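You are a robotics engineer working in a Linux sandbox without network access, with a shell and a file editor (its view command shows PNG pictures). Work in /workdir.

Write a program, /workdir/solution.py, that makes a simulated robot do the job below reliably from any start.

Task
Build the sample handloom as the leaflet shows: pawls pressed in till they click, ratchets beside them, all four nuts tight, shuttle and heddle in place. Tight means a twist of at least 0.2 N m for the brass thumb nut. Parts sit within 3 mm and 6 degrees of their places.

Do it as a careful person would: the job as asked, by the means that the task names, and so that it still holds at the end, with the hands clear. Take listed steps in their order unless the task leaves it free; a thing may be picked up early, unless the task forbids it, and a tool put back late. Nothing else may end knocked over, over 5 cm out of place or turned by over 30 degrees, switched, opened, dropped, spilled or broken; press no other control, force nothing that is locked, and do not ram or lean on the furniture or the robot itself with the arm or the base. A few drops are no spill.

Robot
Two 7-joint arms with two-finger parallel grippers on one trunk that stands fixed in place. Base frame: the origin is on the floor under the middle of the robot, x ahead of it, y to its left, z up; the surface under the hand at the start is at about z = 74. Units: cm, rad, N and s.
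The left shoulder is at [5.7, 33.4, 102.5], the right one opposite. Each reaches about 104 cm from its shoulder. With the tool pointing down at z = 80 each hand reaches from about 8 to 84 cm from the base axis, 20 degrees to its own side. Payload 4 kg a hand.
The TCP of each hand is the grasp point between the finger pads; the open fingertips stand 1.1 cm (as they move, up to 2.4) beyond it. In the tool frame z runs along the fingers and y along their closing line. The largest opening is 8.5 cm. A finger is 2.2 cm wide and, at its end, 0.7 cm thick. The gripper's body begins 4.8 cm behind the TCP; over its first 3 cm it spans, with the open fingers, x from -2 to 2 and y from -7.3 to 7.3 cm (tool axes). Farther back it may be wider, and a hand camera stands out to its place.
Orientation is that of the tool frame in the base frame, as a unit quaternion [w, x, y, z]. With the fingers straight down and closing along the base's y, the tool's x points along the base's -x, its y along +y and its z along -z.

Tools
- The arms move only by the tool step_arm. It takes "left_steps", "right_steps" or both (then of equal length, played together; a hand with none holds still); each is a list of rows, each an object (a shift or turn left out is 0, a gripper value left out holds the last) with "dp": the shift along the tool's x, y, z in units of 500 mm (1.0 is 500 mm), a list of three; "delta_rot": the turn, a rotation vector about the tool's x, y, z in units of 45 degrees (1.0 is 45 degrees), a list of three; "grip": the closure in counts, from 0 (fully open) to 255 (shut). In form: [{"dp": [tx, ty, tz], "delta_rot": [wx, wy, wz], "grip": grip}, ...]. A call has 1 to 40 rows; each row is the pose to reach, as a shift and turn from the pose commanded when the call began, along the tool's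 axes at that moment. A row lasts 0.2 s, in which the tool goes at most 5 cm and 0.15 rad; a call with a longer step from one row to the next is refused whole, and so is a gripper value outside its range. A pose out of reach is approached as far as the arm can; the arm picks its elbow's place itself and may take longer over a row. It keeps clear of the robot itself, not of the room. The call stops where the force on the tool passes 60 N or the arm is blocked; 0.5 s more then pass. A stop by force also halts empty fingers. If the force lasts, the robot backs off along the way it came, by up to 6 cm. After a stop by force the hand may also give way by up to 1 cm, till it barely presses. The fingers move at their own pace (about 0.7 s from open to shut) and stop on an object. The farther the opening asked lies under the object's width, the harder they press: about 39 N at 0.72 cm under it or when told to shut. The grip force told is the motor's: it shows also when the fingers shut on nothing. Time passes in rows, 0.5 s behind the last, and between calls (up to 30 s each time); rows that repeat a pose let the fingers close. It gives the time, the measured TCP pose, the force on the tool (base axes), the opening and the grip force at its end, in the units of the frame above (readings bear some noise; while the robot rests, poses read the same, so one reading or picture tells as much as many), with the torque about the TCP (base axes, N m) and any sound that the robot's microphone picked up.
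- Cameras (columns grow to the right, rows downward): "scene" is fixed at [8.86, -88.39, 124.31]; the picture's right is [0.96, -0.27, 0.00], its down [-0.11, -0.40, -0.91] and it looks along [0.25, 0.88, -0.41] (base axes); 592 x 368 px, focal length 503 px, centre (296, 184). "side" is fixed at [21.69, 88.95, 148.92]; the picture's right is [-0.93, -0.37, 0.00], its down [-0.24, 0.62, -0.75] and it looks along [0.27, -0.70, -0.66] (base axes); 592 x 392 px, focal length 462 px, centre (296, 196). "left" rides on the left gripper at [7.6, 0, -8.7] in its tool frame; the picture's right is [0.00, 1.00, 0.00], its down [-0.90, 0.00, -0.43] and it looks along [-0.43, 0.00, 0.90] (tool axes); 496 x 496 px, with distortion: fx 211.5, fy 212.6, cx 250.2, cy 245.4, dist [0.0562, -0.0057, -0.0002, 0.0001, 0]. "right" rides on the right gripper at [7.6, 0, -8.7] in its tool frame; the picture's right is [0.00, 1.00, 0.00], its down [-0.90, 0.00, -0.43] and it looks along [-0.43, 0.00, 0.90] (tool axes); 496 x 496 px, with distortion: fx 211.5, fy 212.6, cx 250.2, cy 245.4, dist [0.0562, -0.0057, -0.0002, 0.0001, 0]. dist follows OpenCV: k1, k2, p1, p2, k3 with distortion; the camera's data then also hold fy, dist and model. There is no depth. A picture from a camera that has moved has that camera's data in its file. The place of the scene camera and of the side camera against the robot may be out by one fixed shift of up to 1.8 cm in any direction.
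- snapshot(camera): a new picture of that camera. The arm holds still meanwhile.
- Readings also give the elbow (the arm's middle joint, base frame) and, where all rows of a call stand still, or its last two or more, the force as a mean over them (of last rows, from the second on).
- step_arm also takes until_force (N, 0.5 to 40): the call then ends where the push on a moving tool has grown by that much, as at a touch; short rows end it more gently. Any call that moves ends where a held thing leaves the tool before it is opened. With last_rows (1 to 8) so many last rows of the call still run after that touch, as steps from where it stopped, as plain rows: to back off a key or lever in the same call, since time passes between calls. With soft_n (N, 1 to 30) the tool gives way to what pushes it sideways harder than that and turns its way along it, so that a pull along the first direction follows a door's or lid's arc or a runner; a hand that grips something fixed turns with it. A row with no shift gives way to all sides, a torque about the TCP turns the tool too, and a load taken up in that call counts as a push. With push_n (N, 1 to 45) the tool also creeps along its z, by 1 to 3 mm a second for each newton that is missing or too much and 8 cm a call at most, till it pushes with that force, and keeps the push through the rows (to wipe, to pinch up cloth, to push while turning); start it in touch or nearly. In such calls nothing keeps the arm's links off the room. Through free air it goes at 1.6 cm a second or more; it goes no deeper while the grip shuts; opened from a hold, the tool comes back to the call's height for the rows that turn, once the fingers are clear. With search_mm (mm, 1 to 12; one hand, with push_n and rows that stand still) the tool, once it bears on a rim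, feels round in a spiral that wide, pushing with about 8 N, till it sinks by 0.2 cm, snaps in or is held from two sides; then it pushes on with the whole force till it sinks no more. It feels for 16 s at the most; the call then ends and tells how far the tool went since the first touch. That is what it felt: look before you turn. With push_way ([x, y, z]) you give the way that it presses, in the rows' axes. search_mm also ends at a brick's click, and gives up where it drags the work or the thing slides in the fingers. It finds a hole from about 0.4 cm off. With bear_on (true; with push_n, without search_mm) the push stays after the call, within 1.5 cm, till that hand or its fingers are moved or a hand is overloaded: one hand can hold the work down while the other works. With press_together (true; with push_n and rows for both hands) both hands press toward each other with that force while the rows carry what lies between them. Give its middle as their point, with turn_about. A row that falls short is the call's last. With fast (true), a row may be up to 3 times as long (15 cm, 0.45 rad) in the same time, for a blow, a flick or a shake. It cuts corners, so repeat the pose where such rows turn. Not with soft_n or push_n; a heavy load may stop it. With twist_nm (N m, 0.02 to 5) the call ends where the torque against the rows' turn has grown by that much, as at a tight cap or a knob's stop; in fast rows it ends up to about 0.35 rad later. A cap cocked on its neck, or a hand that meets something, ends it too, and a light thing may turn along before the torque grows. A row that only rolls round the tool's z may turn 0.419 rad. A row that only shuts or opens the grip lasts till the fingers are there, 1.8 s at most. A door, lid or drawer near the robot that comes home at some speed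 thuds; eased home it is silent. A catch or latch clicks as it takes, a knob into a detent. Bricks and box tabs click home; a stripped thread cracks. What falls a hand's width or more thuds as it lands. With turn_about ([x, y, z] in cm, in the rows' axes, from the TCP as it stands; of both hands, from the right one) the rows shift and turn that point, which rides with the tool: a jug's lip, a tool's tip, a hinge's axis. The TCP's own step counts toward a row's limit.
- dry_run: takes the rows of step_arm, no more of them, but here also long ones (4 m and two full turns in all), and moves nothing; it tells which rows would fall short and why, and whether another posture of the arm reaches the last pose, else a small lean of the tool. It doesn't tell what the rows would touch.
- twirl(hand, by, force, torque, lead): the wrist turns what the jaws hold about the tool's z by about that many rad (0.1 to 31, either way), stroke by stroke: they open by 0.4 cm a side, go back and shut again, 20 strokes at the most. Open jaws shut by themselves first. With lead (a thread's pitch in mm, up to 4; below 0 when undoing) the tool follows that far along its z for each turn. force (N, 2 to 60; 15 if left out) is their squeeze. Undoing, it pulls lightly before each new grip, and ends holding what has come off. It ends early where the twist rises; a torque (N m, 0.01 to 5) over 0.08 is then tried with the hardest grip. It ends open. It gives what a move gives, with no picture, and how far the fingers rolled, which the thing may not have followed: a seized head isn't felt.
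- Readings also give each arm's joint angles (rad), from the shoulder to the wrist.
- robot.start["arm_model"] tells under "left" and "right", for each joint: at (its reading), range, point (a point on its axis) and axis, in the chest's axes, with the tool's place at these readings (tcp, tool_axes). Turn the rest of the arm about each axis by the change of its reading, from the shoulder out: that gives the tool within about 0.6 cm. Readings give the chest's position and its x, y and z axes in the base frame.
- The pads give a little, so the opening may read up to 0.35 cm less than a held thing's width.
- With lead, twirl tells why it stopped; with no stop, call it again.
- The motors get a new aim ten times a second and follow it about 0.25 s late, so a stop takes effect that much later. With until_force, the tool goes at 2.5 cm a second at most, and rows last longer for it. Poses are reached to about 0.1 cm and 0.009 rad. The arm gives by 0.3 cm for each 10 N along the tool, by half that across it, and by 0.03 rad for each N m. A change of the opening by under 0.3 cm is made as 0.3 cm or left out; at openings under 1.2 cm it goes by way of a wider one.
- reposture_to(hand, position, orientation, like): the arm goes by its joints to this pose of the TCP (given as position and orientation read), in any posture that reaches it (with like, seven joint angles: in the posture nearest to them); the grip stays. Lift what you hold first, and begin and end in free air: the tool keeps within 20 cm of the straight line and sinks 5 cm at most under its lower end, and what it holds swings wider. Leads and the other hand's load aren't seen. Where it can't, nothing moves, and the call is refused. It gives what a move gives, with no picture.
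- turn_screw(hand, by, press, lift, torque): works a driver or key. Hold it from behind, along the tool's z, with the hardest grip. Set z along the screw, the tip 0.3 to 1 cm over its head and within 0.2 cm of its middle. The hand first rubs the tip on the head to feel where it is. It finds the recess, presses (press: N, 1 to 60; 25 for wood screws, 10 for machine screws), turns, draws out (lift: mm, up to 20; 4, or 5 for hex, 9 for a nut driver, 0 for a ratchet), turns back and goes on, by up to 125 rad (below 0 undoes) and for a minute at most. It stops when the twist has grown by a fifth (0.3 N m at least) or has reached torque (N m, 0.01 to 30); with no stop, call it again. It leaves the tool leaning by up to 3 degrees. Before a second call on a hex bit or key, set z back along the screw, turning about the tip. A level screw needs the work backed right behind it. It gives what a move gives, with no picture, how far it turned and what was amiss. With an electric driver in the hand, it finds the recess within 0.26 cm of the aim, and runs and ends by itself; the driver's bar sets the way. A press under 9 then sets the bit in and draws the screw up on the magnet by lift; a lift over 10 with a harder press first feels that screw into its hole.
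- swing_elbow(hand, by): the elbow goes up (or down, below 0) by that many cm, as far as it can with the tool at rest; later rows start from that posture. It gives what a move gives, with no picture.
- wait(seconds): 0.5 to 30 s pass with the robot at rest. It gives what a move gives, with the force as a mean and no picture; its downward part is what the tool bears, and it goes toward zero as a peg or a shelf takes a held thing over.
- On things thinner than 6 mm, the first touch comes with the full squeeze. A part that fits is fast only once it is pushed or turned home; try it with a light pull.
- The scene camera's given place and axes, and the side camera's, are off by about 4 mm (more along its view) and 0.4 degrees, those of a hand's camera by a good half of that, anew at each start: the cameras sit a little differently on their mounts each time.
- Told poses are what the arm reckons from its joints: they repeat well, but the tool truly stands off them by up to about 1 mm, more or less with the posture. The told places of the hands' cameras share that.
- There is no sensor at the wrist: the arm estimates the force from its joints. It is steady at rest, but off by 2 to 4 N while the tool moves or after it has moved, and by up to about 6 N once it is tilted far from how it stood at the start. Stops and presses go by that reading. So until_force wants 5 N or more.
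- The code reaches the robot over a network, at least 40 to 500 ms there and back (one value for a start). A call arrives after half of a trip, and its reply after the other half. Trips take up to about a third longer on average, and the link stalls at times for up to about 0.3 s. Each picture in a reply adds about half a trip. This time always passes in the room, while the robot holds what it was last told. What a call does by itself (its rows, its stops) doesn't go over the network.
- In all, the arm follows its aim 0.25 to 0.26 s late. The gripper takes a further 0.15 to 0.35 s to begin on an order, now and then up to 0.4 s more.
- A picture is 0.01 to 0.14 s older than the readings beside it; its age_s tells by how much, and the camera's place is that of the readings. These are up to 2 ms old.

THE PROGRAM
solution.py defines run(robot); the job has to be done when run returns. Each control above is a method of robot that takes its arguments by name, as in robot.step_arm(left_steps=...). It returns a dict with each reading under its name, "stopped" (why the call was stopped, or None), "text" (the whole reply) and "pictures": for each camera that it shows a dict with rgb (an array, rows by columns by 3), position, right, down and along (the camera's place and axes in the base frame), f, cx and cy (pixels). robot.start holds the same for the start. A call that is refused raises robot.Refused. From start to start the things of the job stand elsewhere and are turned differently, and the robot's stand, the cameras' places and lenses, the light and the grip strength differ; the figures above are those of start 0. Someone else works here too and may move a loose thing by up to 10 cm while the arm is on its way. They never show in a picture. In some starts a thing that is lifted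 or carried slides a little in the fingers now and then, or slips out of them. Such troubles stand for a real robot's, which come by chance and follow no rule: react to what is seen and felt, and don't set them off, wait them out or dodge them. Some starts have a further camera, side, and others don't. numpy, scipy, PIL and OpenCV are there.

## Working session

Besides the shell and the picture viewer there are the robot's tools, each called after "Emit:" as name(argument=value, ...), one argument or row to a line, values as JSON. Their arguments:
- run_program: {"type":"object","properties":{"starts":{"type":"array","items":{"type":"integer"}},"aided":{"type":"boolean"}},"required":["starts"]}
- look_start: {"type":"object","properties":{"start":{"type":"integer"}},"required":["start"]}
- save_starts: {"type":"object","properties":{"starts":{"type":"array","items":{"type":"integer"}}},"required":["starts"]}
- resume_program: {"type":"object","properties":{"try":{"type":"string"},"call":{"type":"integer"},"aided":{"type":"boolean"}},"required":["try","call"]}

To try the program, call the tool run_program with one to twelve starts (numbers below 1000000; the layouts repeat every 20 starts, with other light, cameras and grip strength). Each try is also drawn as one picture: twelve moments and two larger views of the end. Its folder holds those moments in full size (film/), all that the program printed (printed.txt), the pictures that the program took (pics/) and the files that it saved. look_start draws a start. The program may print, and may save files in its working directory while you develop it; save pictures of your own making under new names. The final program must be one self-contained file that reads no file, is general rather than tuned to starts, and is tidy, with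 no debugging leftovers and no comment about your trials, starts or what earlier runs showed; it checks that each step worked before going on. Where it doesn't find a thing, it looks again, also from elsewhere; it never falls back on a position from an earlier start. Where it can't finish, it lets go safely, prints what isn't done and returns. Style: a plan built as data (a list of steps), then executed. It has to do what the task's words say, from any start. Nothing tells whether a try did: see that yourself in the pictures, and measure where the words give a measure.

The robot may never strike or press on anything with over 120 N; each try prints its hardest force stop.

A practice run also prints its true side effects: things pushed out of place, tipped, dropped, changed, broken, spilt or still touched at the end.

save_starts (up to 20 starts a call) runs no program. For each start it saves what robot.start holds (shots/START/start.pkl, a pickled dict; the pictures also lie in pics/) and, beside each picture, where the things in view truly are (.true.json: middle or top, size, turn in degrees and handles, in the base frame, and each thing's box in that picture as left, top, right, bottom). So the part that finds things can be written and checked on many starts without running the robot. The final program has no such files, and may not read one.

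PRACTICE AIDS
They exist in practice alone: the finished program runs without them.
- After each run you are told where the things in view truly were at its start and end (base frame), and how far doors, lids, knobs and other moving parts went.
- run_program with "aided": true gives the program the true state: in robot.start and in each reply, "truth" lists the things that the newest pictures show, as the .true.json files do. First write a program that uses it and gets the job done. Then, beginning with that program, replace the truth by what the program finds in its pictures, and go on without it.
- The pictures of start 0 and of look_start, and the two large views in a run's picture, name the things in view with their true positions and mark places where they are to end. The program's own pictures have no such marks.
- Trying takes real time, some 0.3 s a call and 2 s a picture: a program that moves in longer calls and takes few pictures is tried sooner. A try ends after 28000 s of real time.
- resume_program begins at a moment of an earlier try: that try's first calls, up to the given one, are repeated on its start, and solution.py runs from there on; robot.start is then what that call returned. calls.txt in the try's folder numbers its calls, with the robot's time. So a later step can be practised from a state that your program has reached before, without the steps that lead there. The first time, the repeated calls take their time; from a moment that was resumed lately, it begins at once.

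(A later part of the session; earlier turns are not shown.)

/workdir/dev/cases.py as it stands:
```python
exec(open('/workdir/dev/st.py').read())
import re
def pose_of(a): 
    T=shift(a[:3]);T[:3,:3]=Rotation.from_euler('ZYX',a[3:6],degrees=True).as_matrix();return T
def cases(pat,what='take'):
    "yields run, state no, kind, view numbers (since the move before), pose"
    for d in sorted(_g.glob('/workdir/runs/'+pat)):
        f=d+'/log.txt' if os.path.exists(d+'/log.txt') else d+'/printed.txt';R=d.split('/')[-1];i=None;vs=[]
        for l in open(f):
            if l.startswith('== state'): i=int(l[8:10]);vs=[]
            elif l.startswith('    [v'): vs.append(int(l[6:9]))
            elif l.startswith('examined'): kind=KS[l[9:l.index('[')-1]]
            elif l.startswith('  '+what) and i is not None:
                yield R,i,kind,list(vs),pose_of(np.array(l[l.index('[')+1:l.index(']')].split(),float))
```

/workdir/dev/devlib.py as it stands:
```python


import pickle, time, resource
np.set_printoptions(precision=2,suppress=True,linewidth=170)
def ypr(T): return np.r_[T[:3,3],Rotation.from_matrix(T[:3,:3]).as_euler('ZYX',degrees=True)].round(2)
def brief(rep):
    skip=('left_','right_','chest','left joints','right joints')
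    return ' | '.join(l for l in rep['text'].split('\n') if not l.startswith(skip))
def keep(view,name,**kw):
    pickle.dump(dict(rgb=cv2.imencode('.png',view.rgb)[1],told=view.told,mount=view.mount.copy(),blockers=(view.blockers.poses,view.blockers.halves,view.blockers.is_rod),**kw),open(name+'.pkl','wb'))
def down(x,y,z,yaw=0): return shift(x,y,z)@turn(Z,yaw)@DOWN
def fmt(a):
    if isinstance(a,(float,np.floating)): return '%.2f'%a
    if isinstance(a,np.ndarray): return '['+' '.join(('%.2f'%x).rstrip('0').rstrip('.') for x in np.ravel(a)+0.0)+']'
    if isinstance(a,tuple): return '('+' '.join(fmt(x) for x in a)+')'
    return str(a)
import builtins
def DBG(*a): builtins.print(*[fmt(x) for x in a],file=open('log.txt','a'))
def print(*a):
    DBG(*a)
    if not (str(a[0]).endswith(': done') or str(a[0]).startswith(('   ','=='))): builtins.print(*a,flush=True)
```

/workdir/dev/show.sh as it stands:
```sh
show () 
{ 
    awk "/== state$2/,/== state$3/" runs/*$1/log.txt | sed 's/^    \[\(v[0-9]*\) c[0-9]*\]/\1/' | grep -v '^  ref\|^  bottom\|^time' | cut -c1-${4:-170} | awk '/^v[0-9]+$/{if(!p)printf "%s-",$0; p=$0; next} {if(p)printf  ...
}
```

```bash
cd /workdir && OMP_NUM_THREADS=1 python3 -W ignore dev/hist.py 028_start186 nut; OMP_NUM_THREADS=1 python3 -W ignore dev/hist.py 028_start188 pawl; source dev/show.sh; show 028_start188 00 03 170 | grep -v "  confirm\|  base\|twirled\|unwind" | head -50
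```

```text
028_start186
  v108 s10 brass thumb nut [ 63.2 -10.2  75.6] 68.0 180 from (array([ 48.3, -38. ,  75.6]), 0, 'v106')
028_start188
  v034 s00 ratchet pawl [ 75.5 -21.4  75.4] 171.0 90 from (array([ 47.5, -15.5,  78. ]), 0, 'v32')
== state00 at call 77
v030-v031 examined pawl [47.56 -15.58 77.93 -2.08 1.13 0.38] 0.81 2
move back pawl right True 0.08 [47.6 -15.6 79.88 87.91 -0.38 -178.87] [70.13 -16.42 80.25 89.78 0 -180] (0 0 0.40) 2.60
v032-v032   take right [47.56 -15.58 77.9 87.88 -0.63 1.15] by [0.01 0 -0.03 -0.02 -0.26 0.01] 0.81 0.74 39
  held 1.21 [0.02 0.02 0.02 -0.17 0 -0.32] [-1.1 2.6 2.1]
v033-v033 DROP [64.42 -15.63 89.42 89.35 -0.14 0.22]
    !c91 step_arm time_s: 182.2 | heard: thud
back pawl: a pawl slipped out of the right hand
v037-v040 found pawl [75.64 -21.55 75.38 -121.77 90 94.35] 0.81
v044-v045 examined pawl [47.6 -9.54 77.97 -1.86 0 0] 0.78 2
move back pawl right True 0.07 [47.6 -9.54 79.92 88.14 0 180] [70.14 -16.43 80.25 89.79 0 -180] (0 0 0.40) 2.60
v046-v046   take right [47.61 -9.55 77.98 88.79 -0.01 0] by [-0.01 -0.01 0.01 0.65 0 0] 0.79 0.75 39
  held 1.21 [-0.03 0.05 -0.05 0.25 -0.17 0] [-1.1 2 -2.2]
  lowered [0.06 0.08 -0] [-2 2.1 1.3]
    !c135 step_arm time_s: 238.8 | heard: snap
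back pawl: done
== state01 at call 137
v050-v051 examined pawl [75.64 -21.54 75.35 -108.11 90 108.52] 0.79 2
front pawl: no hand can take the pawl as it lies
v055-v056 examined pawl [75.62 -21.51 75.32 -33.82 90 -177.25] 0.89 2
front pawl: no hand can take the pawl as it lies
v060-v061 examined pawl [75.63 -21.52 75.28 11.95 90 -131.52] 0.89 2
front pawl: no hand can take the pawl as it lies
v065-v077 found cloth beam [59.66 -31.64 77.15 89.74 0 -0.12] 0.81
found warp beam [59.7 -23.93 77.18 89.7 0 -0.09] 0.81
found shuttle [64.63 -38.56 76.23 -90.21 0 0.03] 0.77
found pawl [75.72 -21.56 75.28 -166.37 87.06 -130.03] 0.83
found thumb nut [59.89 -47.78 75.57 0 0 0] 0.77
found thumb nut [69.4 -47.7 75.56 0 0 0] 0.82
found thumb nut [54.61 -43.53 75.46 0 0 0] 0.78
found thumb nut [76.35 -46.71 75.49 0 0 0] 0.82
found heddle [64.65 25.4 79.07 89.77 0.09 0.02] 0.83
found cheek [69.94 20.42 77.25 1.75 -0.08 -0.02] 0.68
found cheek [64.62 14.94 77.27 -0.23 -0.1 -0.1] 0.69
found bearing block [63.6 32.15 75.35 -166.48 0 0] 0.80
found bearing block [65.67 36.47 75.34 0.01 0 0] 0.81
found bearing block [53.67 37.68 75.33 -4.08 0 0] 0.81
found bearing block [53.05 30.49 75.36 13.96 0 0] 0.85
found heddle block [83.35 27.76 76.65 -52.86 -0.01 -0.01] 0.77
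found heddle block [74.64 30.86 77.6 0.01 0.29 -1.39] 0.72
v078-v079 examined pawl [75.64 -21.53 75.35 -104.77 90 -68.29] 0.79 2
front pawl: no hand can take the pawl as it lies
v083-v084 examined pawl [75.62 -21.53 75.29 -32.15 90 4.4] 0.89 2
front pawl: no hand can take the pawl as it lies
v088-v089 examined pawl [75.64 -21.53 75.31 -4.1 90 32.46] 0.88 2
front pawl: no hand can take the pawl as it lies
v093-v105 found cloth beam [59.65 -31.64 77.19 89.71 0 -0.1] 0.81
found warp beam [59.67 -23.93 77.22 89.67 0 -0.07] 0.81
found shuttle [64.63 -38.54 76.23 -90.22 0 0.02] 0.77
found pawl [75.72 -21.58 75.39 147.75 90 -175.66] 0.81
```

```bash
cd /workdir; ls; wc -l src/*; cat dev/final.sh; cat dev/mk.sh; ls runs | tail -15
```

```text
__pycache__
dev
pics
runs
shots
solution.py
src
start0
tab.py
v
   278 src/a_geom.py
   116 src/b_kit.py
   197 src/c_vision.py
   219 src/d_arm.py
    93 src/e_kinds.py
   250 src/f_find.py
   215 src/g_bench.py
   283 src/h_plan.py
   213 src/i_look.py
   532 src/j_build.py
    43 src/k_leaflet.py
  2439 total
#!/bin/bash
cd /workdir; cat src/[a-y]_*.py | grep -v '#dbg$' > solution.py; python3 -m py_compile solution.py
#!/bin/bash
# mk.sh experiment.py : library + dev helpers + experiment -> solution.py
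cd /workdir; cat src/[a-y]_*.py dev/devlib.py "$@" > solution.py; python3 -m py_compile solution.py
027_start170
027_start172
027_start173
027_start175
027_start180
027_start181
028_start182
028_start183
028_start184
028_start185
028_start186
028_start187
028_start188
028_start190
028_start193
```

```bash
cd /workdir; cat src/i_look.py src/f_find.py
```

```text
# ---------------------------------------------------------------- keeping track of things

# Where to look for the base, as tool positions; then where each hand looks over the tray, and for what.
OVERVIEWS = (((42, -12), (58, -12), (54, 6), (42, 10)), ((34, -26), (50, -28), (62, -2), (34, 0)))
SWEEPS = {"right": ((-15, -12), (-10, -28), (-12, -43), (2, -43), (14, -43), (8, -26)),
          "left": ((-17, 19), (-17, 36), (-4, 42), (-3, 20), (12, 22), (16, 40), (4, 34))}
GROUPS = {"right": ([CLOTH_BEAMS], [WARP_BEAMS], [SHUTTLES], [PAWLS] * 2, [NUTS] * 4),
          "left": ([HEDDLES], [CHEEKS] * 2, [BEARINGS] * 4 + [POSTS] * 2)}


class Finder(Bench):
    """Finds the base and the parts with the hands' cameras."""

    def find_base(self):
        hand, views = self.hands[1], []
        self.call_on(hand)
        for spots in OVERVIEWS:
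            for x, y in spots:
                self.travel(hand, shift(x, y, 101) @ turn(Z, -20) @ DOWN, WIDE)
                views.append(hand.look())
            for _, fit in hunt([BASES], views, ((20, -45, TABLE_Z + BOARD_THICK), (90, 40, BASE_Z + 0.1)), Solids()):
                if fit.support > SURE:
                    self.base = at_height(levelled(BASES, fit.pose)[0], BASE_Z)
                    self.tray = self.base.copy()
                    return
        raise Trouble("the base is not to be seen")

    def calibrate(self, hand, first):
        """Measures the hand's camera against the base, and brings the hand's reckoning into line with it."""
        views, middle = [], self.base[:3, 3]
        for attempt in range(2):
            for yaw in (0, 60, 120, 170):
                near = at_height(shift(middle), 95) @ turn(Z, hand.side * (yaw + 30 * attempt)) @ DOWN
                views.append(self.look_at(hand, middle, 30, apart_from=views, near=near, slant=22))
            seen = fit_mount(views, BASE, self.base, Solids(), 0.05)
            DBG('calibrated', hand.name, ypr(seen), ypr(hand.mount), rate_pose(views, BASE, seen).support)  #dbg
            if rate_pose(views, BASE, seen).support > SURE:
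                if first:
                    self.base = at_height(levelled(BASES, seen)[0], BASE_Z)
                    self.tray = self.base.copy()
                hand.correct(self.base[:3, 3] - seen[:3, 3], views)
                return views
            views, hand.mount[:] = [], np.eye(4)
        raise Trouble(f"the {hand.name} camera does not show the base clearly")

    def region(self, kind, middle, half):
        """The lowest and highest corner of the space round a point in which a part may lie."""
        corners = apply(self.tray, [(x, y, 0) for x in (-23, 28) for y in (-58, 56)])
        low, high = np.maximum(corners.min(0), middle - half), np.minimum(corners.max(0), middle + half)
        on_loom = bool(self.built) and norm((middle - self.base[:3, 3])[:2]) < 25
        return (*low[:2], TABLE_Z), (*high[:2], TABLE_Z + 8 + 3.5 * (kind is HEDDLES) + on_loom * (3.5 if kind.small else 6))

    def sweep(self, hand, slant, offset=0):
        spots = apply(self.tray, [(x + offset, y, -1) for x, y in SWEEPS[hand.name]])
        return [self.look_at(hand, spot, 28, slant=slant) for spot in spots]

    def collect(self, wanted, views, middle, half, likely=None):
        """Adds the parts found to the loose ones, and strikes them off the wanted kinds.

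        A likely pose of the first kind is tried before the space round the middle is searched.
        """
        kind, solids, found = wanted[0], self.solids(), []
        guesses = [] if likely is None else [likely]
        if kind is HEDDLES:
            guesses.append(self.tray @ HEDDLE_IN_RACK)
        for T in guesses:
            fit = settle(kind, clearest(views, kind.shape, T, solids), [T], solids.near(T[:3, 3], 30))
            if fit.support > SURE + 0.07 * kind.small and believable(kind, fit, solids):
                found = [(kind, fit)]
                break
        for kind, fit in found or hunt(wanted, views, self.region(kind, middle, half), solids):
            self.loose.append(Part(kind, kind.tidied(fit.pose)))
            wanted.remove(kind)
            DBG('found', kind.name, ypr(self.loose[-1].pose), fit.support)  #dbg

    def search_tray(self, groups):
        """Looks over the whole tray from new sides till the groups of parts are all found."""
        for slant, offset in ((22, -3), (12, 4)):
            if any(groups):
                views = [view for hand in self.hands for view in self.sweep(hand, slant, offset)]
                views += [self.look_at(self.hand, apply(self.base, (x, 0, 0)), 28) for x in (-14, 2)]
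                for wanted in filter(None, groups):
                    self.collect(wanted, views, self.tray[:3, 3], 60)

    def survey(self):
        self.find_base()
        groups = []
        for hand in self.hands[::-1]:
            views = self.calibrate(hand, first=not groups) + self.sweep(hand, 8)
            for wanted in map(list, GROUPS[hand.name]):
                self.collect(wanted, views, apply(self.tray, (0, 30 * hand.side, 0)), np.array((30, 28, 0)))
                groups.append(wanted)
        self.search_tray(groups)
        for kind in sum(groups, []):
            if not kind.small:
                raise Lost(f"the {kind.name} is not to be found")

    def survey_again(self):
        """Finds all loose parts afresh. One that does not show is still taken to be where it was."""
        known, kinds = self.loose, [part.kind for part in self.loose]
        views = [view for hand in self.hands for view in self.sweep(hand, 15, 2)]
        self.loose = []
        for group in sum(GROUPS.values(), ()):
            wanted = [kind for kind in kinds if kind in group]
            if wanted:
                self.collect(wanted, views, self.tray[:3, 3], 60)
            for kind in wanted:
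                found = [part.pose for part in self.loose if part.kind is kind]
                self.loose.append(max((part for part in known if part.kind is kind),
                                      key=lambda part: min((gap(part.pose, T)[0] for T in found), default=0)))

    def look_closely(self, hand, kind, T, views, slant, **options):
        """Adds a picture of a part from a new side."""
        views.append(self.look_at(hand, T[:3, 3], 20 if kind.small else 25, apart_from=views, slant=slant,
                                  broadside=T[:3, :3] @ kind.shape.long_axis, **options))

    def measure(self, hand, part, near, views):
        """Fits a loose part from pictures taken close by. Returns whether it is about where it was."""
        kind, middle, others = part.kind, part.pose[:3, 3], self.solids(part)
        for slant in (25, 22, 30):
            self.look_closely(hand, kind, part.pose, views, slant, near=near, sight=others)
            if len(views) > 1:
                fit = settle(kind, views, [part.pose], others.near(middle, 30))
                DBG('examined', kind.name, ypr(kind.tidied(fit.pose)), fit.support, len(views))  #dbg
                moved = gap(fit.pose, part.pose)[0]
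                needed = SURE if len(views) > 2 and moved < 0.7 else 0.63
                if fit.support > needed and moved < 2.5 and believable(kind, fit, others):
                    part.pose = kind.tidied(fit.pose)
                    return True
        return False

    def examine(self, hand, part, near):
        """Measures a loose part. Returns the pictures, or None if it had to be sought elsewhere."""
        kind, middle, views = part.kind, part.pose[:3, 3].copy(), []
        if self.measure(hand, part, near, views):
            return views
        self.loose.remove(part)
        wanted = [kind]
        self.collect(wanted, views, middle, 6 + kind.shape.size)
        if not wanted and gap(self.loose[-1].pose, part.pose)[0] < 2.5:
            part.pose, self.loose[-1] = self.loose[-1].pose, part
            return views
        print(f"A {kind.name} is no longer where it was.")
        self.seek(wanted, hand, middle)
        return None

    def seek(self, wanted, hand, middle, likely=None):
        """Looks for a missing part round where it was, and then all over the tray."""
        if wanted:
            spots = [middle * (1, 1, 0) + Z * BASE_Z + 7 * T[:3, 0] for T in turns(Z, 90)]
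            views = [self.look_at(hand, spot, 29, slant=12) for spot in spots]
            self.collect(wanted, views, middle, 14 + wanted[0].shape.size, likely)
        self.search_tray([wanted])
        if wanted:
            raise Lost(f"a {wanted[0].name} is not to be found")

    def follow_loom(self, views, in_front=Solids()):
        """Follows the loom, which slides easily on the felt. Returns whether it is still near where it was."""
        loom, others = self.loom(), self.solids(with_loom=False) + in_front
        jolts = [shift(0.8 * T[:3, 0]) for T in turns(Z, 60)] + [turn(Z, 3 * s) for s in SIDES]
        best = Fit(self.base, 0, 0)
        for jolt in SAME + jolts:
            fit = fit_pose(views, loom, self.base @ jolt, others, ON_BASE_LEVEL, (8, 5, 4, 3, 2, 2))
            best = best_of((best, fit))
            if best.support > 0.6:
                break
        DBG('  base', ypr(best.pose)[:4], 'by', ypr(inv(self.base) @ best.pose)[[0, 1, 3]], best.support, best.count)  #dbg
        if best.support > 0.45:
            self.base = at_height(levelled(BASES, best.pose)[0], BASE_Z)
        return best.support > 0.45

    def find_loom(self):
        """Fits the loom afresh from farther off. Returns the pictures."""
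        hand, views = self.nearest_hand(self.base[:3, 3]), []
        for count in (3, 6):
            while len(views) < count:
                views.append(self.look_at(hand, self.base[:3, 3], 31, apart_from=views[-2:]))
            if self.follow_loom(views):
                return views
            whole = replace(BASES, shape=self.loom(), materials={name: 1 for name in MATERIALS if name != "felt"})
            low, high = self.region(BASES, self.base[:3, 3], 28)
            for _, fit in hunt([whole], views, (low, (*high[:2], BASE_Z + 0.1)), self.solids(with_loom=False)):
                self.base = at_height(levelled(BASES, fit.pose)[0], BASE_Z)
            if self.follow_loom(views):
                return views
        raise Trouble("the loom is not to be found")

    def shown_in(self, part, seat, play, tied):
        """Whether pictures that are tied to the loom show a part in a seat, and the right way round."""
        kind, others = part.kind, self.solids(part).moved(inv(self.base))
        amiss = {POSTS: [turn(Z, 180)], BEARINGS: [turn(Z, 180)], NUTS: [turn(X, 180)],
                 SHUTTLES: [shift(0.3 * s, 0, 0.25 * seat[2, 2]) @ turn(Y, -10 * s * seat[2, 2]) for s in SIDES]}
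        fit = max((fit_pose(tied, kind.shape, seat @ change, others, leeway(3, 0.2), (5, 4, 3, 2, 2))
                   for change in kind.shape.slides() + amiss.get(kind, [])), key=Fit.worth)
        if part in self.loose:
            part.pose = kind.tidied(self.base @ fit.pose)
        distance, angle = gap(seat, fit.pose)
        DBG('  confirm', kind.name, ypr(fit.pose @ inv(seat))[3:], fit.pose[:3, 3] - seat[:3, 3], fit.support, fit.count)  #dbg
        return fit.support > 0.47 and distance < play and angle < {NUTS: 15, SHUTTLES: 5.5}.get(kind, 3.7)

    def lies_in(self, part, seat, play):
        """Whether a part lies in a seat of the loom, by pictures from several sides."""
        hand, views, tied = self.hand, [self.hand.look()], []
        for slant in (38, 30, 42, None):
            if self.follow_loom(views[-1:]):
                tied.append(views[-1].moved(inv(self.base)))
            if len(tied) > 1 and self.shown_in(part, seat, play, tied):
                return True
            if slant:
                self.look_closely(hand, part.kind, self.base @ seat, views, slant, sight=self.solids(part))
        return False


# ---------------------------------------------------------------- finding things

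SURE = 0.55

# Each material against the tray's felt: mean and spread of log green, log red/green and log blue/green.
MATERIALS = {
    "felt": [((0, 0, 0), (0.3, 0.07, 0.05)), ((-0.7, -0.08, -0.03), (0.3, 0.1, 0.07))],
    "pale wood": [((1.1, -0.27, -0.46), (0.25, 0.05, 0.06)), ((0.6, -0.2, -0.52), (0.35, 0.06, 0.09))],
    "dark wood": [((0.35, -0.22, -0.27), (0.3, 0.09, 0.08)), ((-0.25, -0.12, -0.38), (0.4, 0.1, 0.11))],
    "red wood": [((0.5, 0.1, -0.7), (0.3, 0.08, 0.16)), ((-0.25, 0.12, -0.72), (0.35, 0.1, 0.17))],
    "brass": [((0.6, -0.22, -0.88), (0.45, 0.1, 0.14)), ((1.5, -0.45, -0.6), (0.25, 0.1, 0.2))],
    "cream": [((1.2, -0.39, -0.26), (0.25, 0.04, 0.04))],
    "green": [((0.7, -1.1, -0.25), (0.35, 0.12, 0.06))],
    "orange": [((0.25, 0.42, -0.9), (0.25, 0.1, 0.16))],
    "red": [((-0.3, 0.7, -0.38), (0.35, 0.16, 0.12))],
    "grey": [((-0.3, -0.45, -0.1), (0.6, 0.1, 0.08)), ((1.3, -0.48, -0.12), (0.4, 0.07, 0.07))],
}


def material_map(view, materials):
    """How likely each pixel is to show one of the materials, which come with weights."""
    r, g, b = np.moveaxis(view.smooth, 2, 0)
    if view.likelihoods is None:
        felt = view.smooth[(b > 0.85 * g) & (r > 1.5 * g) & (r < 2.6 * g) & (g > 20)]
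        felt = np.median(np.r_[felt, np.tile((90, 48, 51), (200, 1))], axis=0)
        red, green, blue = np.moveaxis(np.log((view.smooth + 8) / np.float32(felt + 8)), 2, 0)
        odds = {}
        for name, modes in MATERIALS.items():
            odds[name] = 0
            for mean, spread in modes:
                off = [(tone - m) / s for tone, m, s in zip((green, red - green, blue - green), mean, spread)]
                off[1] = np.where(r > 246, np.maximum(off[1], 0), off[1])
                odds[name] += (1 + sum(o * o for o in off) / 5) ** -4 / float(np.prod(spread) * len(modes))
        total = sum(odds.values())
        view.likelihoods = {name: np.float16(odd / total) for name, odd in odds.items()}
    return sum(weight * np.float32(view.likelihoods[name]) for name, weight in materials.items())


def placed(poses, points):
    return points @ poses[:, :3, :3].transpose(0, 2, 1) + poses[:, None, :3, 3]


class Hull:
    """The places in a region that have a kind's colours in all pictures that show them."""

    def __init__(self, kind, views, region, solids):
        self.step = 0.4 if kind.small else 0.55
        self.low, high = np.array(region, float)
        axes = [np.arange(a, b, self.step, dtype=np.float32) for a, b in zip(self.low, high)]
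        self.filled = np.zeros([len(axis) + 2 for axis in axes], np.float32)
        points = np.stack(np.meshgrid(*axes, indexing="ij"), -1).reshape(-1, 3)
        maps = [material_map(view, kind.materials) for view in views]
        votes = [np.float32((image > 0.3) - 1.5 * (view.likelihoods["felt"] > 0.9)) for view, image in zip(views, maps)]
        kept, values = [], []
        for batch in np.array_split(points, len(points) // 20000 + 1):
            batch = batch[sum(view.sample(view.project(batch), vote) for view, vote in zip(views, votes)) > 1.2]
            total, seen = np.zeros((2, len(batch)))
            for view, image in zip(views, maps):
                shows = view.shows(batch, solids)
                total += shows * np.log(0.12 + view.sample(view.project(batch), image))
                seen += shows
            value = np.clip(np.exp(total / np.maximum(seen, 1)) - 0.12, 0, 1) * seen ** 2 / (seen ** 2 + 1)
            kept.append(batch[value > 0.08])
            values.append(value[value > 0.08])
        self.points = np.concatenate(kept)
        self.filled.flat[self.cells(self.points)] = np.concatenate(values)

    def cells(self, points):
        index = ((points - self.low) / self.step + 1.5).astype(int)
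        return np.ravel_multi_index(np.moveaxis(index, -1, 0), self.filled.shape, mode="clip")

    def at(self, points):
        return self.filled.ravel()[self.cells(points)]

    def score(self, kind, poses):
        """How well the kind fills the hull in each pose, lying low, and leaves none of it at its sides."""
        inside = placed(poses, kind.inside)
        beside = np.abs(poses[:, 2, :3] @ kind.outward.T) < 0.7
        left_over = (self.at(placed(poses, kind.around)) * beside).sum(1) / beside.sum(1)
        raised = np.clip(inside[..., 2].min(1) - TABLE_Z - BOARD_THICK - 0.3, 0, 1.5)
        return self.at(inside).mean(1) - 0.8 * left_over - 0.1 * kind.small * raised

    def best_pose(self, kind, rest, chance, near=None, tilting=False):
        """The best score and pose, level unless it may be tilting, from random tries that are improved round by round."""
        weights = np.float64(self.at(self.points)) ** 3
        if near is not None:
            weights *= np.exp(-(norm(self.points - near, axis=1) / 2) ** 2)
        count, size = 1000 if near is not None else 3000, kind.shape.size
        poses, axes = np.tile(rest, (count, 1, 1)), np.array([tilting, tilting, 1])
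        angles = np.c_[chance.normal(0, 0.3, (count, 2)), chance.uniform(0, 7, count)]
        poses[:, :3, :3] = Rotation.from_euler("xyz", angles * axes).as_matrix() @ rest[:3, :3]
        poses[:, :3, 3] = (chance.choice(self.points, count, p=weights / weights.sum())
                           - np.einsum("nij,nj->ni", poses[:, :3, :3], chance.choice(kind.inside, count)))
        for keep, spread in zip((50, 30, 20, 10, 6, 3, 2), np.geomspace(0.3 * size + 0.3, 0.2, 7)):
            scores = self.score(kind, poses).reshape(count, -1)
            best = np.argsort(-scores.max(1))[:keep]
            poses = np.repeat(poses.reshape(count, -1, 4, 4)[best, scores.argmax(1)[best]], 400 // keep, axis=0)
            steps = chance.normal(0, spread, (len(poses), 6)) * chance.random((len(poses), 6)) ** 2
            steps[::400 // keep], count = 0, keep
            poses[:, :3, :3] = Rotation.from_rotvec(1.5 * steps[:, 3:] * axes / size).as_matrix() @ poses[:, :3, :3]
            poses[:, :3, 3] += steps[:, :3]
        scores = self.score(kind, poses)
        return scores.max(), poses[scores.argmax()]

    def erase(self, kind, pose):
        """Empties the hull round a part and for a little way over it."""
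        solids = kind.shape.solids.moved(pose)
        inside = np.min([solids.distance(self.points - lift * Z) for lift in (0, 1, 2)], axis=0) < 0.6
        self.filled.flat[self.cells(self.points[inside])] = 0
        self.points = self.points[~inside]


def clearest(views, shape, T, solids, count=5):
    """The pictures that show most of a shape."""
    skin = apply(T, shape.skin[::len(shape.skin) // 40 + 1])
    merits = np.array([view.shows(skin, solids).mean() / norm(view.eye - T[:3, 3]) for view in views])
    return [views[i] for i in np.argsort(-merits)[:count] if merits[i] >= 0.4 * merits.max()]


def levelled(kind, T):
    """The nearest pose in which the kind lies as it would on a level top, and how far off that is."""
    up = T[:3, :3] @ kind.ups[np.argmax(kind.ups @ T[2, :3])]
    return nudged(T, np.r_[unit(np.cross(up, Z)) * np.radians(tilt_of(up)), 0, 0, 0]), tilt_of(up)


def buried(kind, T, solids):
    """The share of a part's core that would lie inside other things."""
    return np.mean(solids.distance(apply(T, kind.inside)) < -0.05)


def settle(kind, views, guesses, solids, hull=None):
    """The best fit from several guesses, their look-alike turns, and jolts of the best so far while it is poor."""
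    fits, floors = [], solids.floors()

    def attempt(guess, turns_by=10 if kind.small else 0.5 + 4 * kind.shape.long_axis, axes=None, reaches=(6, 4, 3, 2)):
        fit = fit_pose(views, kind.shape, guess, solids, leeway(turns_by, 1, guess if axes is None else axes), reaches)
        sunk = max(0, -0.3 - floors.distance(apply(fit.pose, kind.shape.skin[::7])).min())
        filling = hull.score(kind, fit.pose[None])[0] if hull else 0
        fit.merit = fit.worth() + 0.4 * filling + 0.02 * (tilt_of(fit.pose[:3, 2]) < 30)
        fit.merit -= 0.5 * sunk + max(0, buried(kind, fit.pose, solids) - 0.2)
        fits.append(fit)
        return fit

    def best():
        return max(fits, key=lambda fit: fit.merit)

    for guess in guesses:
        attempt(guess, (2, 2, 15), np.eye(4))
    jolts = [shift(0.7 * s * axis) for axis in (X, Y, Z) for s in SIDES]
    jolts += [turn(axis, 28 * s) for axis in (X, Y, Z) for s in SIDES if kind.small]
    for _ in range(5):
        before = best()
        for flip, slide in itertools.product(kind.flips, kind.shape.slides()):
            attempt(before.pose @ flip @ slide)
        if best().merit > before.merit + 0.04:
            continue
        if best().support > 0.68:
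            break
        middle = best().pose
        for jolt in jolts:
            attempt(middle @ jolt)
        if best().merit < before.merit + 0.025:
            break
    level, off = levelled(kind, best().pose)
    if off < (18 if kind is NUTS else 12):
        fit = attempt(level, (0.1, 0.1, 15), np.eye(4), (4, 3, 2, 2))
        nothing_to_lean_on = solids.room(apply(fit.pose, kind.shape.skin) + 0.5 * Z) > 0.3
        fit.merit += 0.2 if kind is NUTS and nothing_to_lean_on else 0.03
    return best()


def believable(kind, fit, solids):
    """Whether a fit is good enough for a part, which also neither floats nor sticks in something else."""
    room = solids.room(apply(fit.pose, kind.shape.skin)) if len(solids) else 0
    lodged = -(1 if kind.small else 2.5) < room < 1 and buried(kind, fit.pose, solids) < 0.5
    return lodged and fit.support > (0.42 if kind.small else SURE)


def has_own_edges(views, shape, T, solids):
    """Whether a shape shows in a pose by edges other than those of the known things round it."""
    around = solids.floors(False).near(T[:3, 3], shape.size + 6)
    if not len(around):
        return True
    known, hits = Shape(around, step=0.2), []
    for view in views:
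        edges, lines = match_edges(view, shape, T, solids, 2), view.project(known.outline(view.eye)[0])
        hits.append(edges.hits() * (KDTree(lines).query(edges.pixels)[0] > 2))
    return np.concatenate(hits).mean() > 0.28


def with_lowest(kind, guesses):
    """The guesses, and each of them let down to the table."""
    return guesses + [shift(0, 0, TABLE_Z + 0.5 - apply(T, kind.shape.skin)[:, 2].min()) @ T for T in guesses]


def fit_long(kind, hull, guesses, views, solids, chance):
    """How a long part lies in the hull: level as in one of the guesses, or else aslant on other things."""
    fit = settle(kind, views, with_lowest(kind, guesses), solids, hull)
    if fit.support > 0.58 or kind.shape is BASE:
        return fit
    aslant = [hull.best_pose(kind, rest, chance, tilting=True)[1] for rest in kind.rests * 3]
    return settle(kind, views, [fit.pose] + aslant, solids, hull)


def identify(kinds, hull, pose, views, solids, chance):
    """Which of some small kinds lies at a place of the hull, and how: on one of its faces, or else leaning."""
    options = []

    def attempt(kind, rests):
        rated = [hull.best_pose(kind, rest, chance, pose[:3, 3]) for rest in rests]
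        guesses = [T for value, T in rated if value > max(value for value, _ in rated) - 0.3]
        options.append((kind, settle(kind, views, with_lowest(kind, guesses), solids, hull)))
        if DEBUG: fit = options[-1][1]; print('    ', kind.name, ypr(pose), '->', ypr(fit.pose), '%.2f %.2f' % (fit.merit, fit.support), fit.count)  #dbg
        return options[-1][1].support > 0.63

    if not any(attempt(kind, kind.rests) for kind in kinds * 3):
        any(attempt(kind, [lean]) for lean in LEANS for kind in kinds if kind is not NUTS)
    return max(options, key=lambda option: option[1].merit)


def hunt(wanted, views, region, solids):
    """Finds parts of one colour in a region, given as its lowest and highest corner. Wanted lists their kinds."""
    hull, chance = Hull(wanted[0], views, region, solids), np.random.default_rng(len(views))
    wanted, found = list(wanted), []
    for _ in range(len(wanted) + 4):
        if not wanted or len(hull.points) < 20:
            break
        rated = sorted(((*hull.best_pose(kind, rest, chance), kind) for kind in dict.fromkeys(wanted)
                        for rest in (kind.rests[:1] if kind.small else kind.rests)), key=lambda option: -option[0])
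        score, pose, kind = rated[0]
        if score < 0.03:
            break
        near = solids.near(pose[:3, 3], 30)
        clear = clearest(views, kind.shape, pose, near)
        if kind.small:
            other, fit = identify([option[2] for option in rated], hull, pose, clear, near, chance)
        else:
            other, fit = kind, fit_long(kind, hull, [option[1] for option in rated], clear, near, chance)
        if DEBUG: print('  hunt', kind.name, '%.2f' % score, ypr(pose), '->', ypr(fit.pose), '%.2f' % fit.support, fit.count, hull.score(other, fit.pose[None]), believable(other, fit, near))  #dbg
        coloured = hull.score(other, fit.pose[None])[0] > 0.06
        if coloured and believable(other, fit, near) and has_own_edges(clear, other.shape, fit.pose, near):
            kind, pose = other, fit.pose
            wanted.remove(kind)
            found.append((kind, fit))
            solids = solids + kind.shape.solids.moved(pose)
        hull.erase(kind, pose)
    return found
DEBUG=False  #dbg
```

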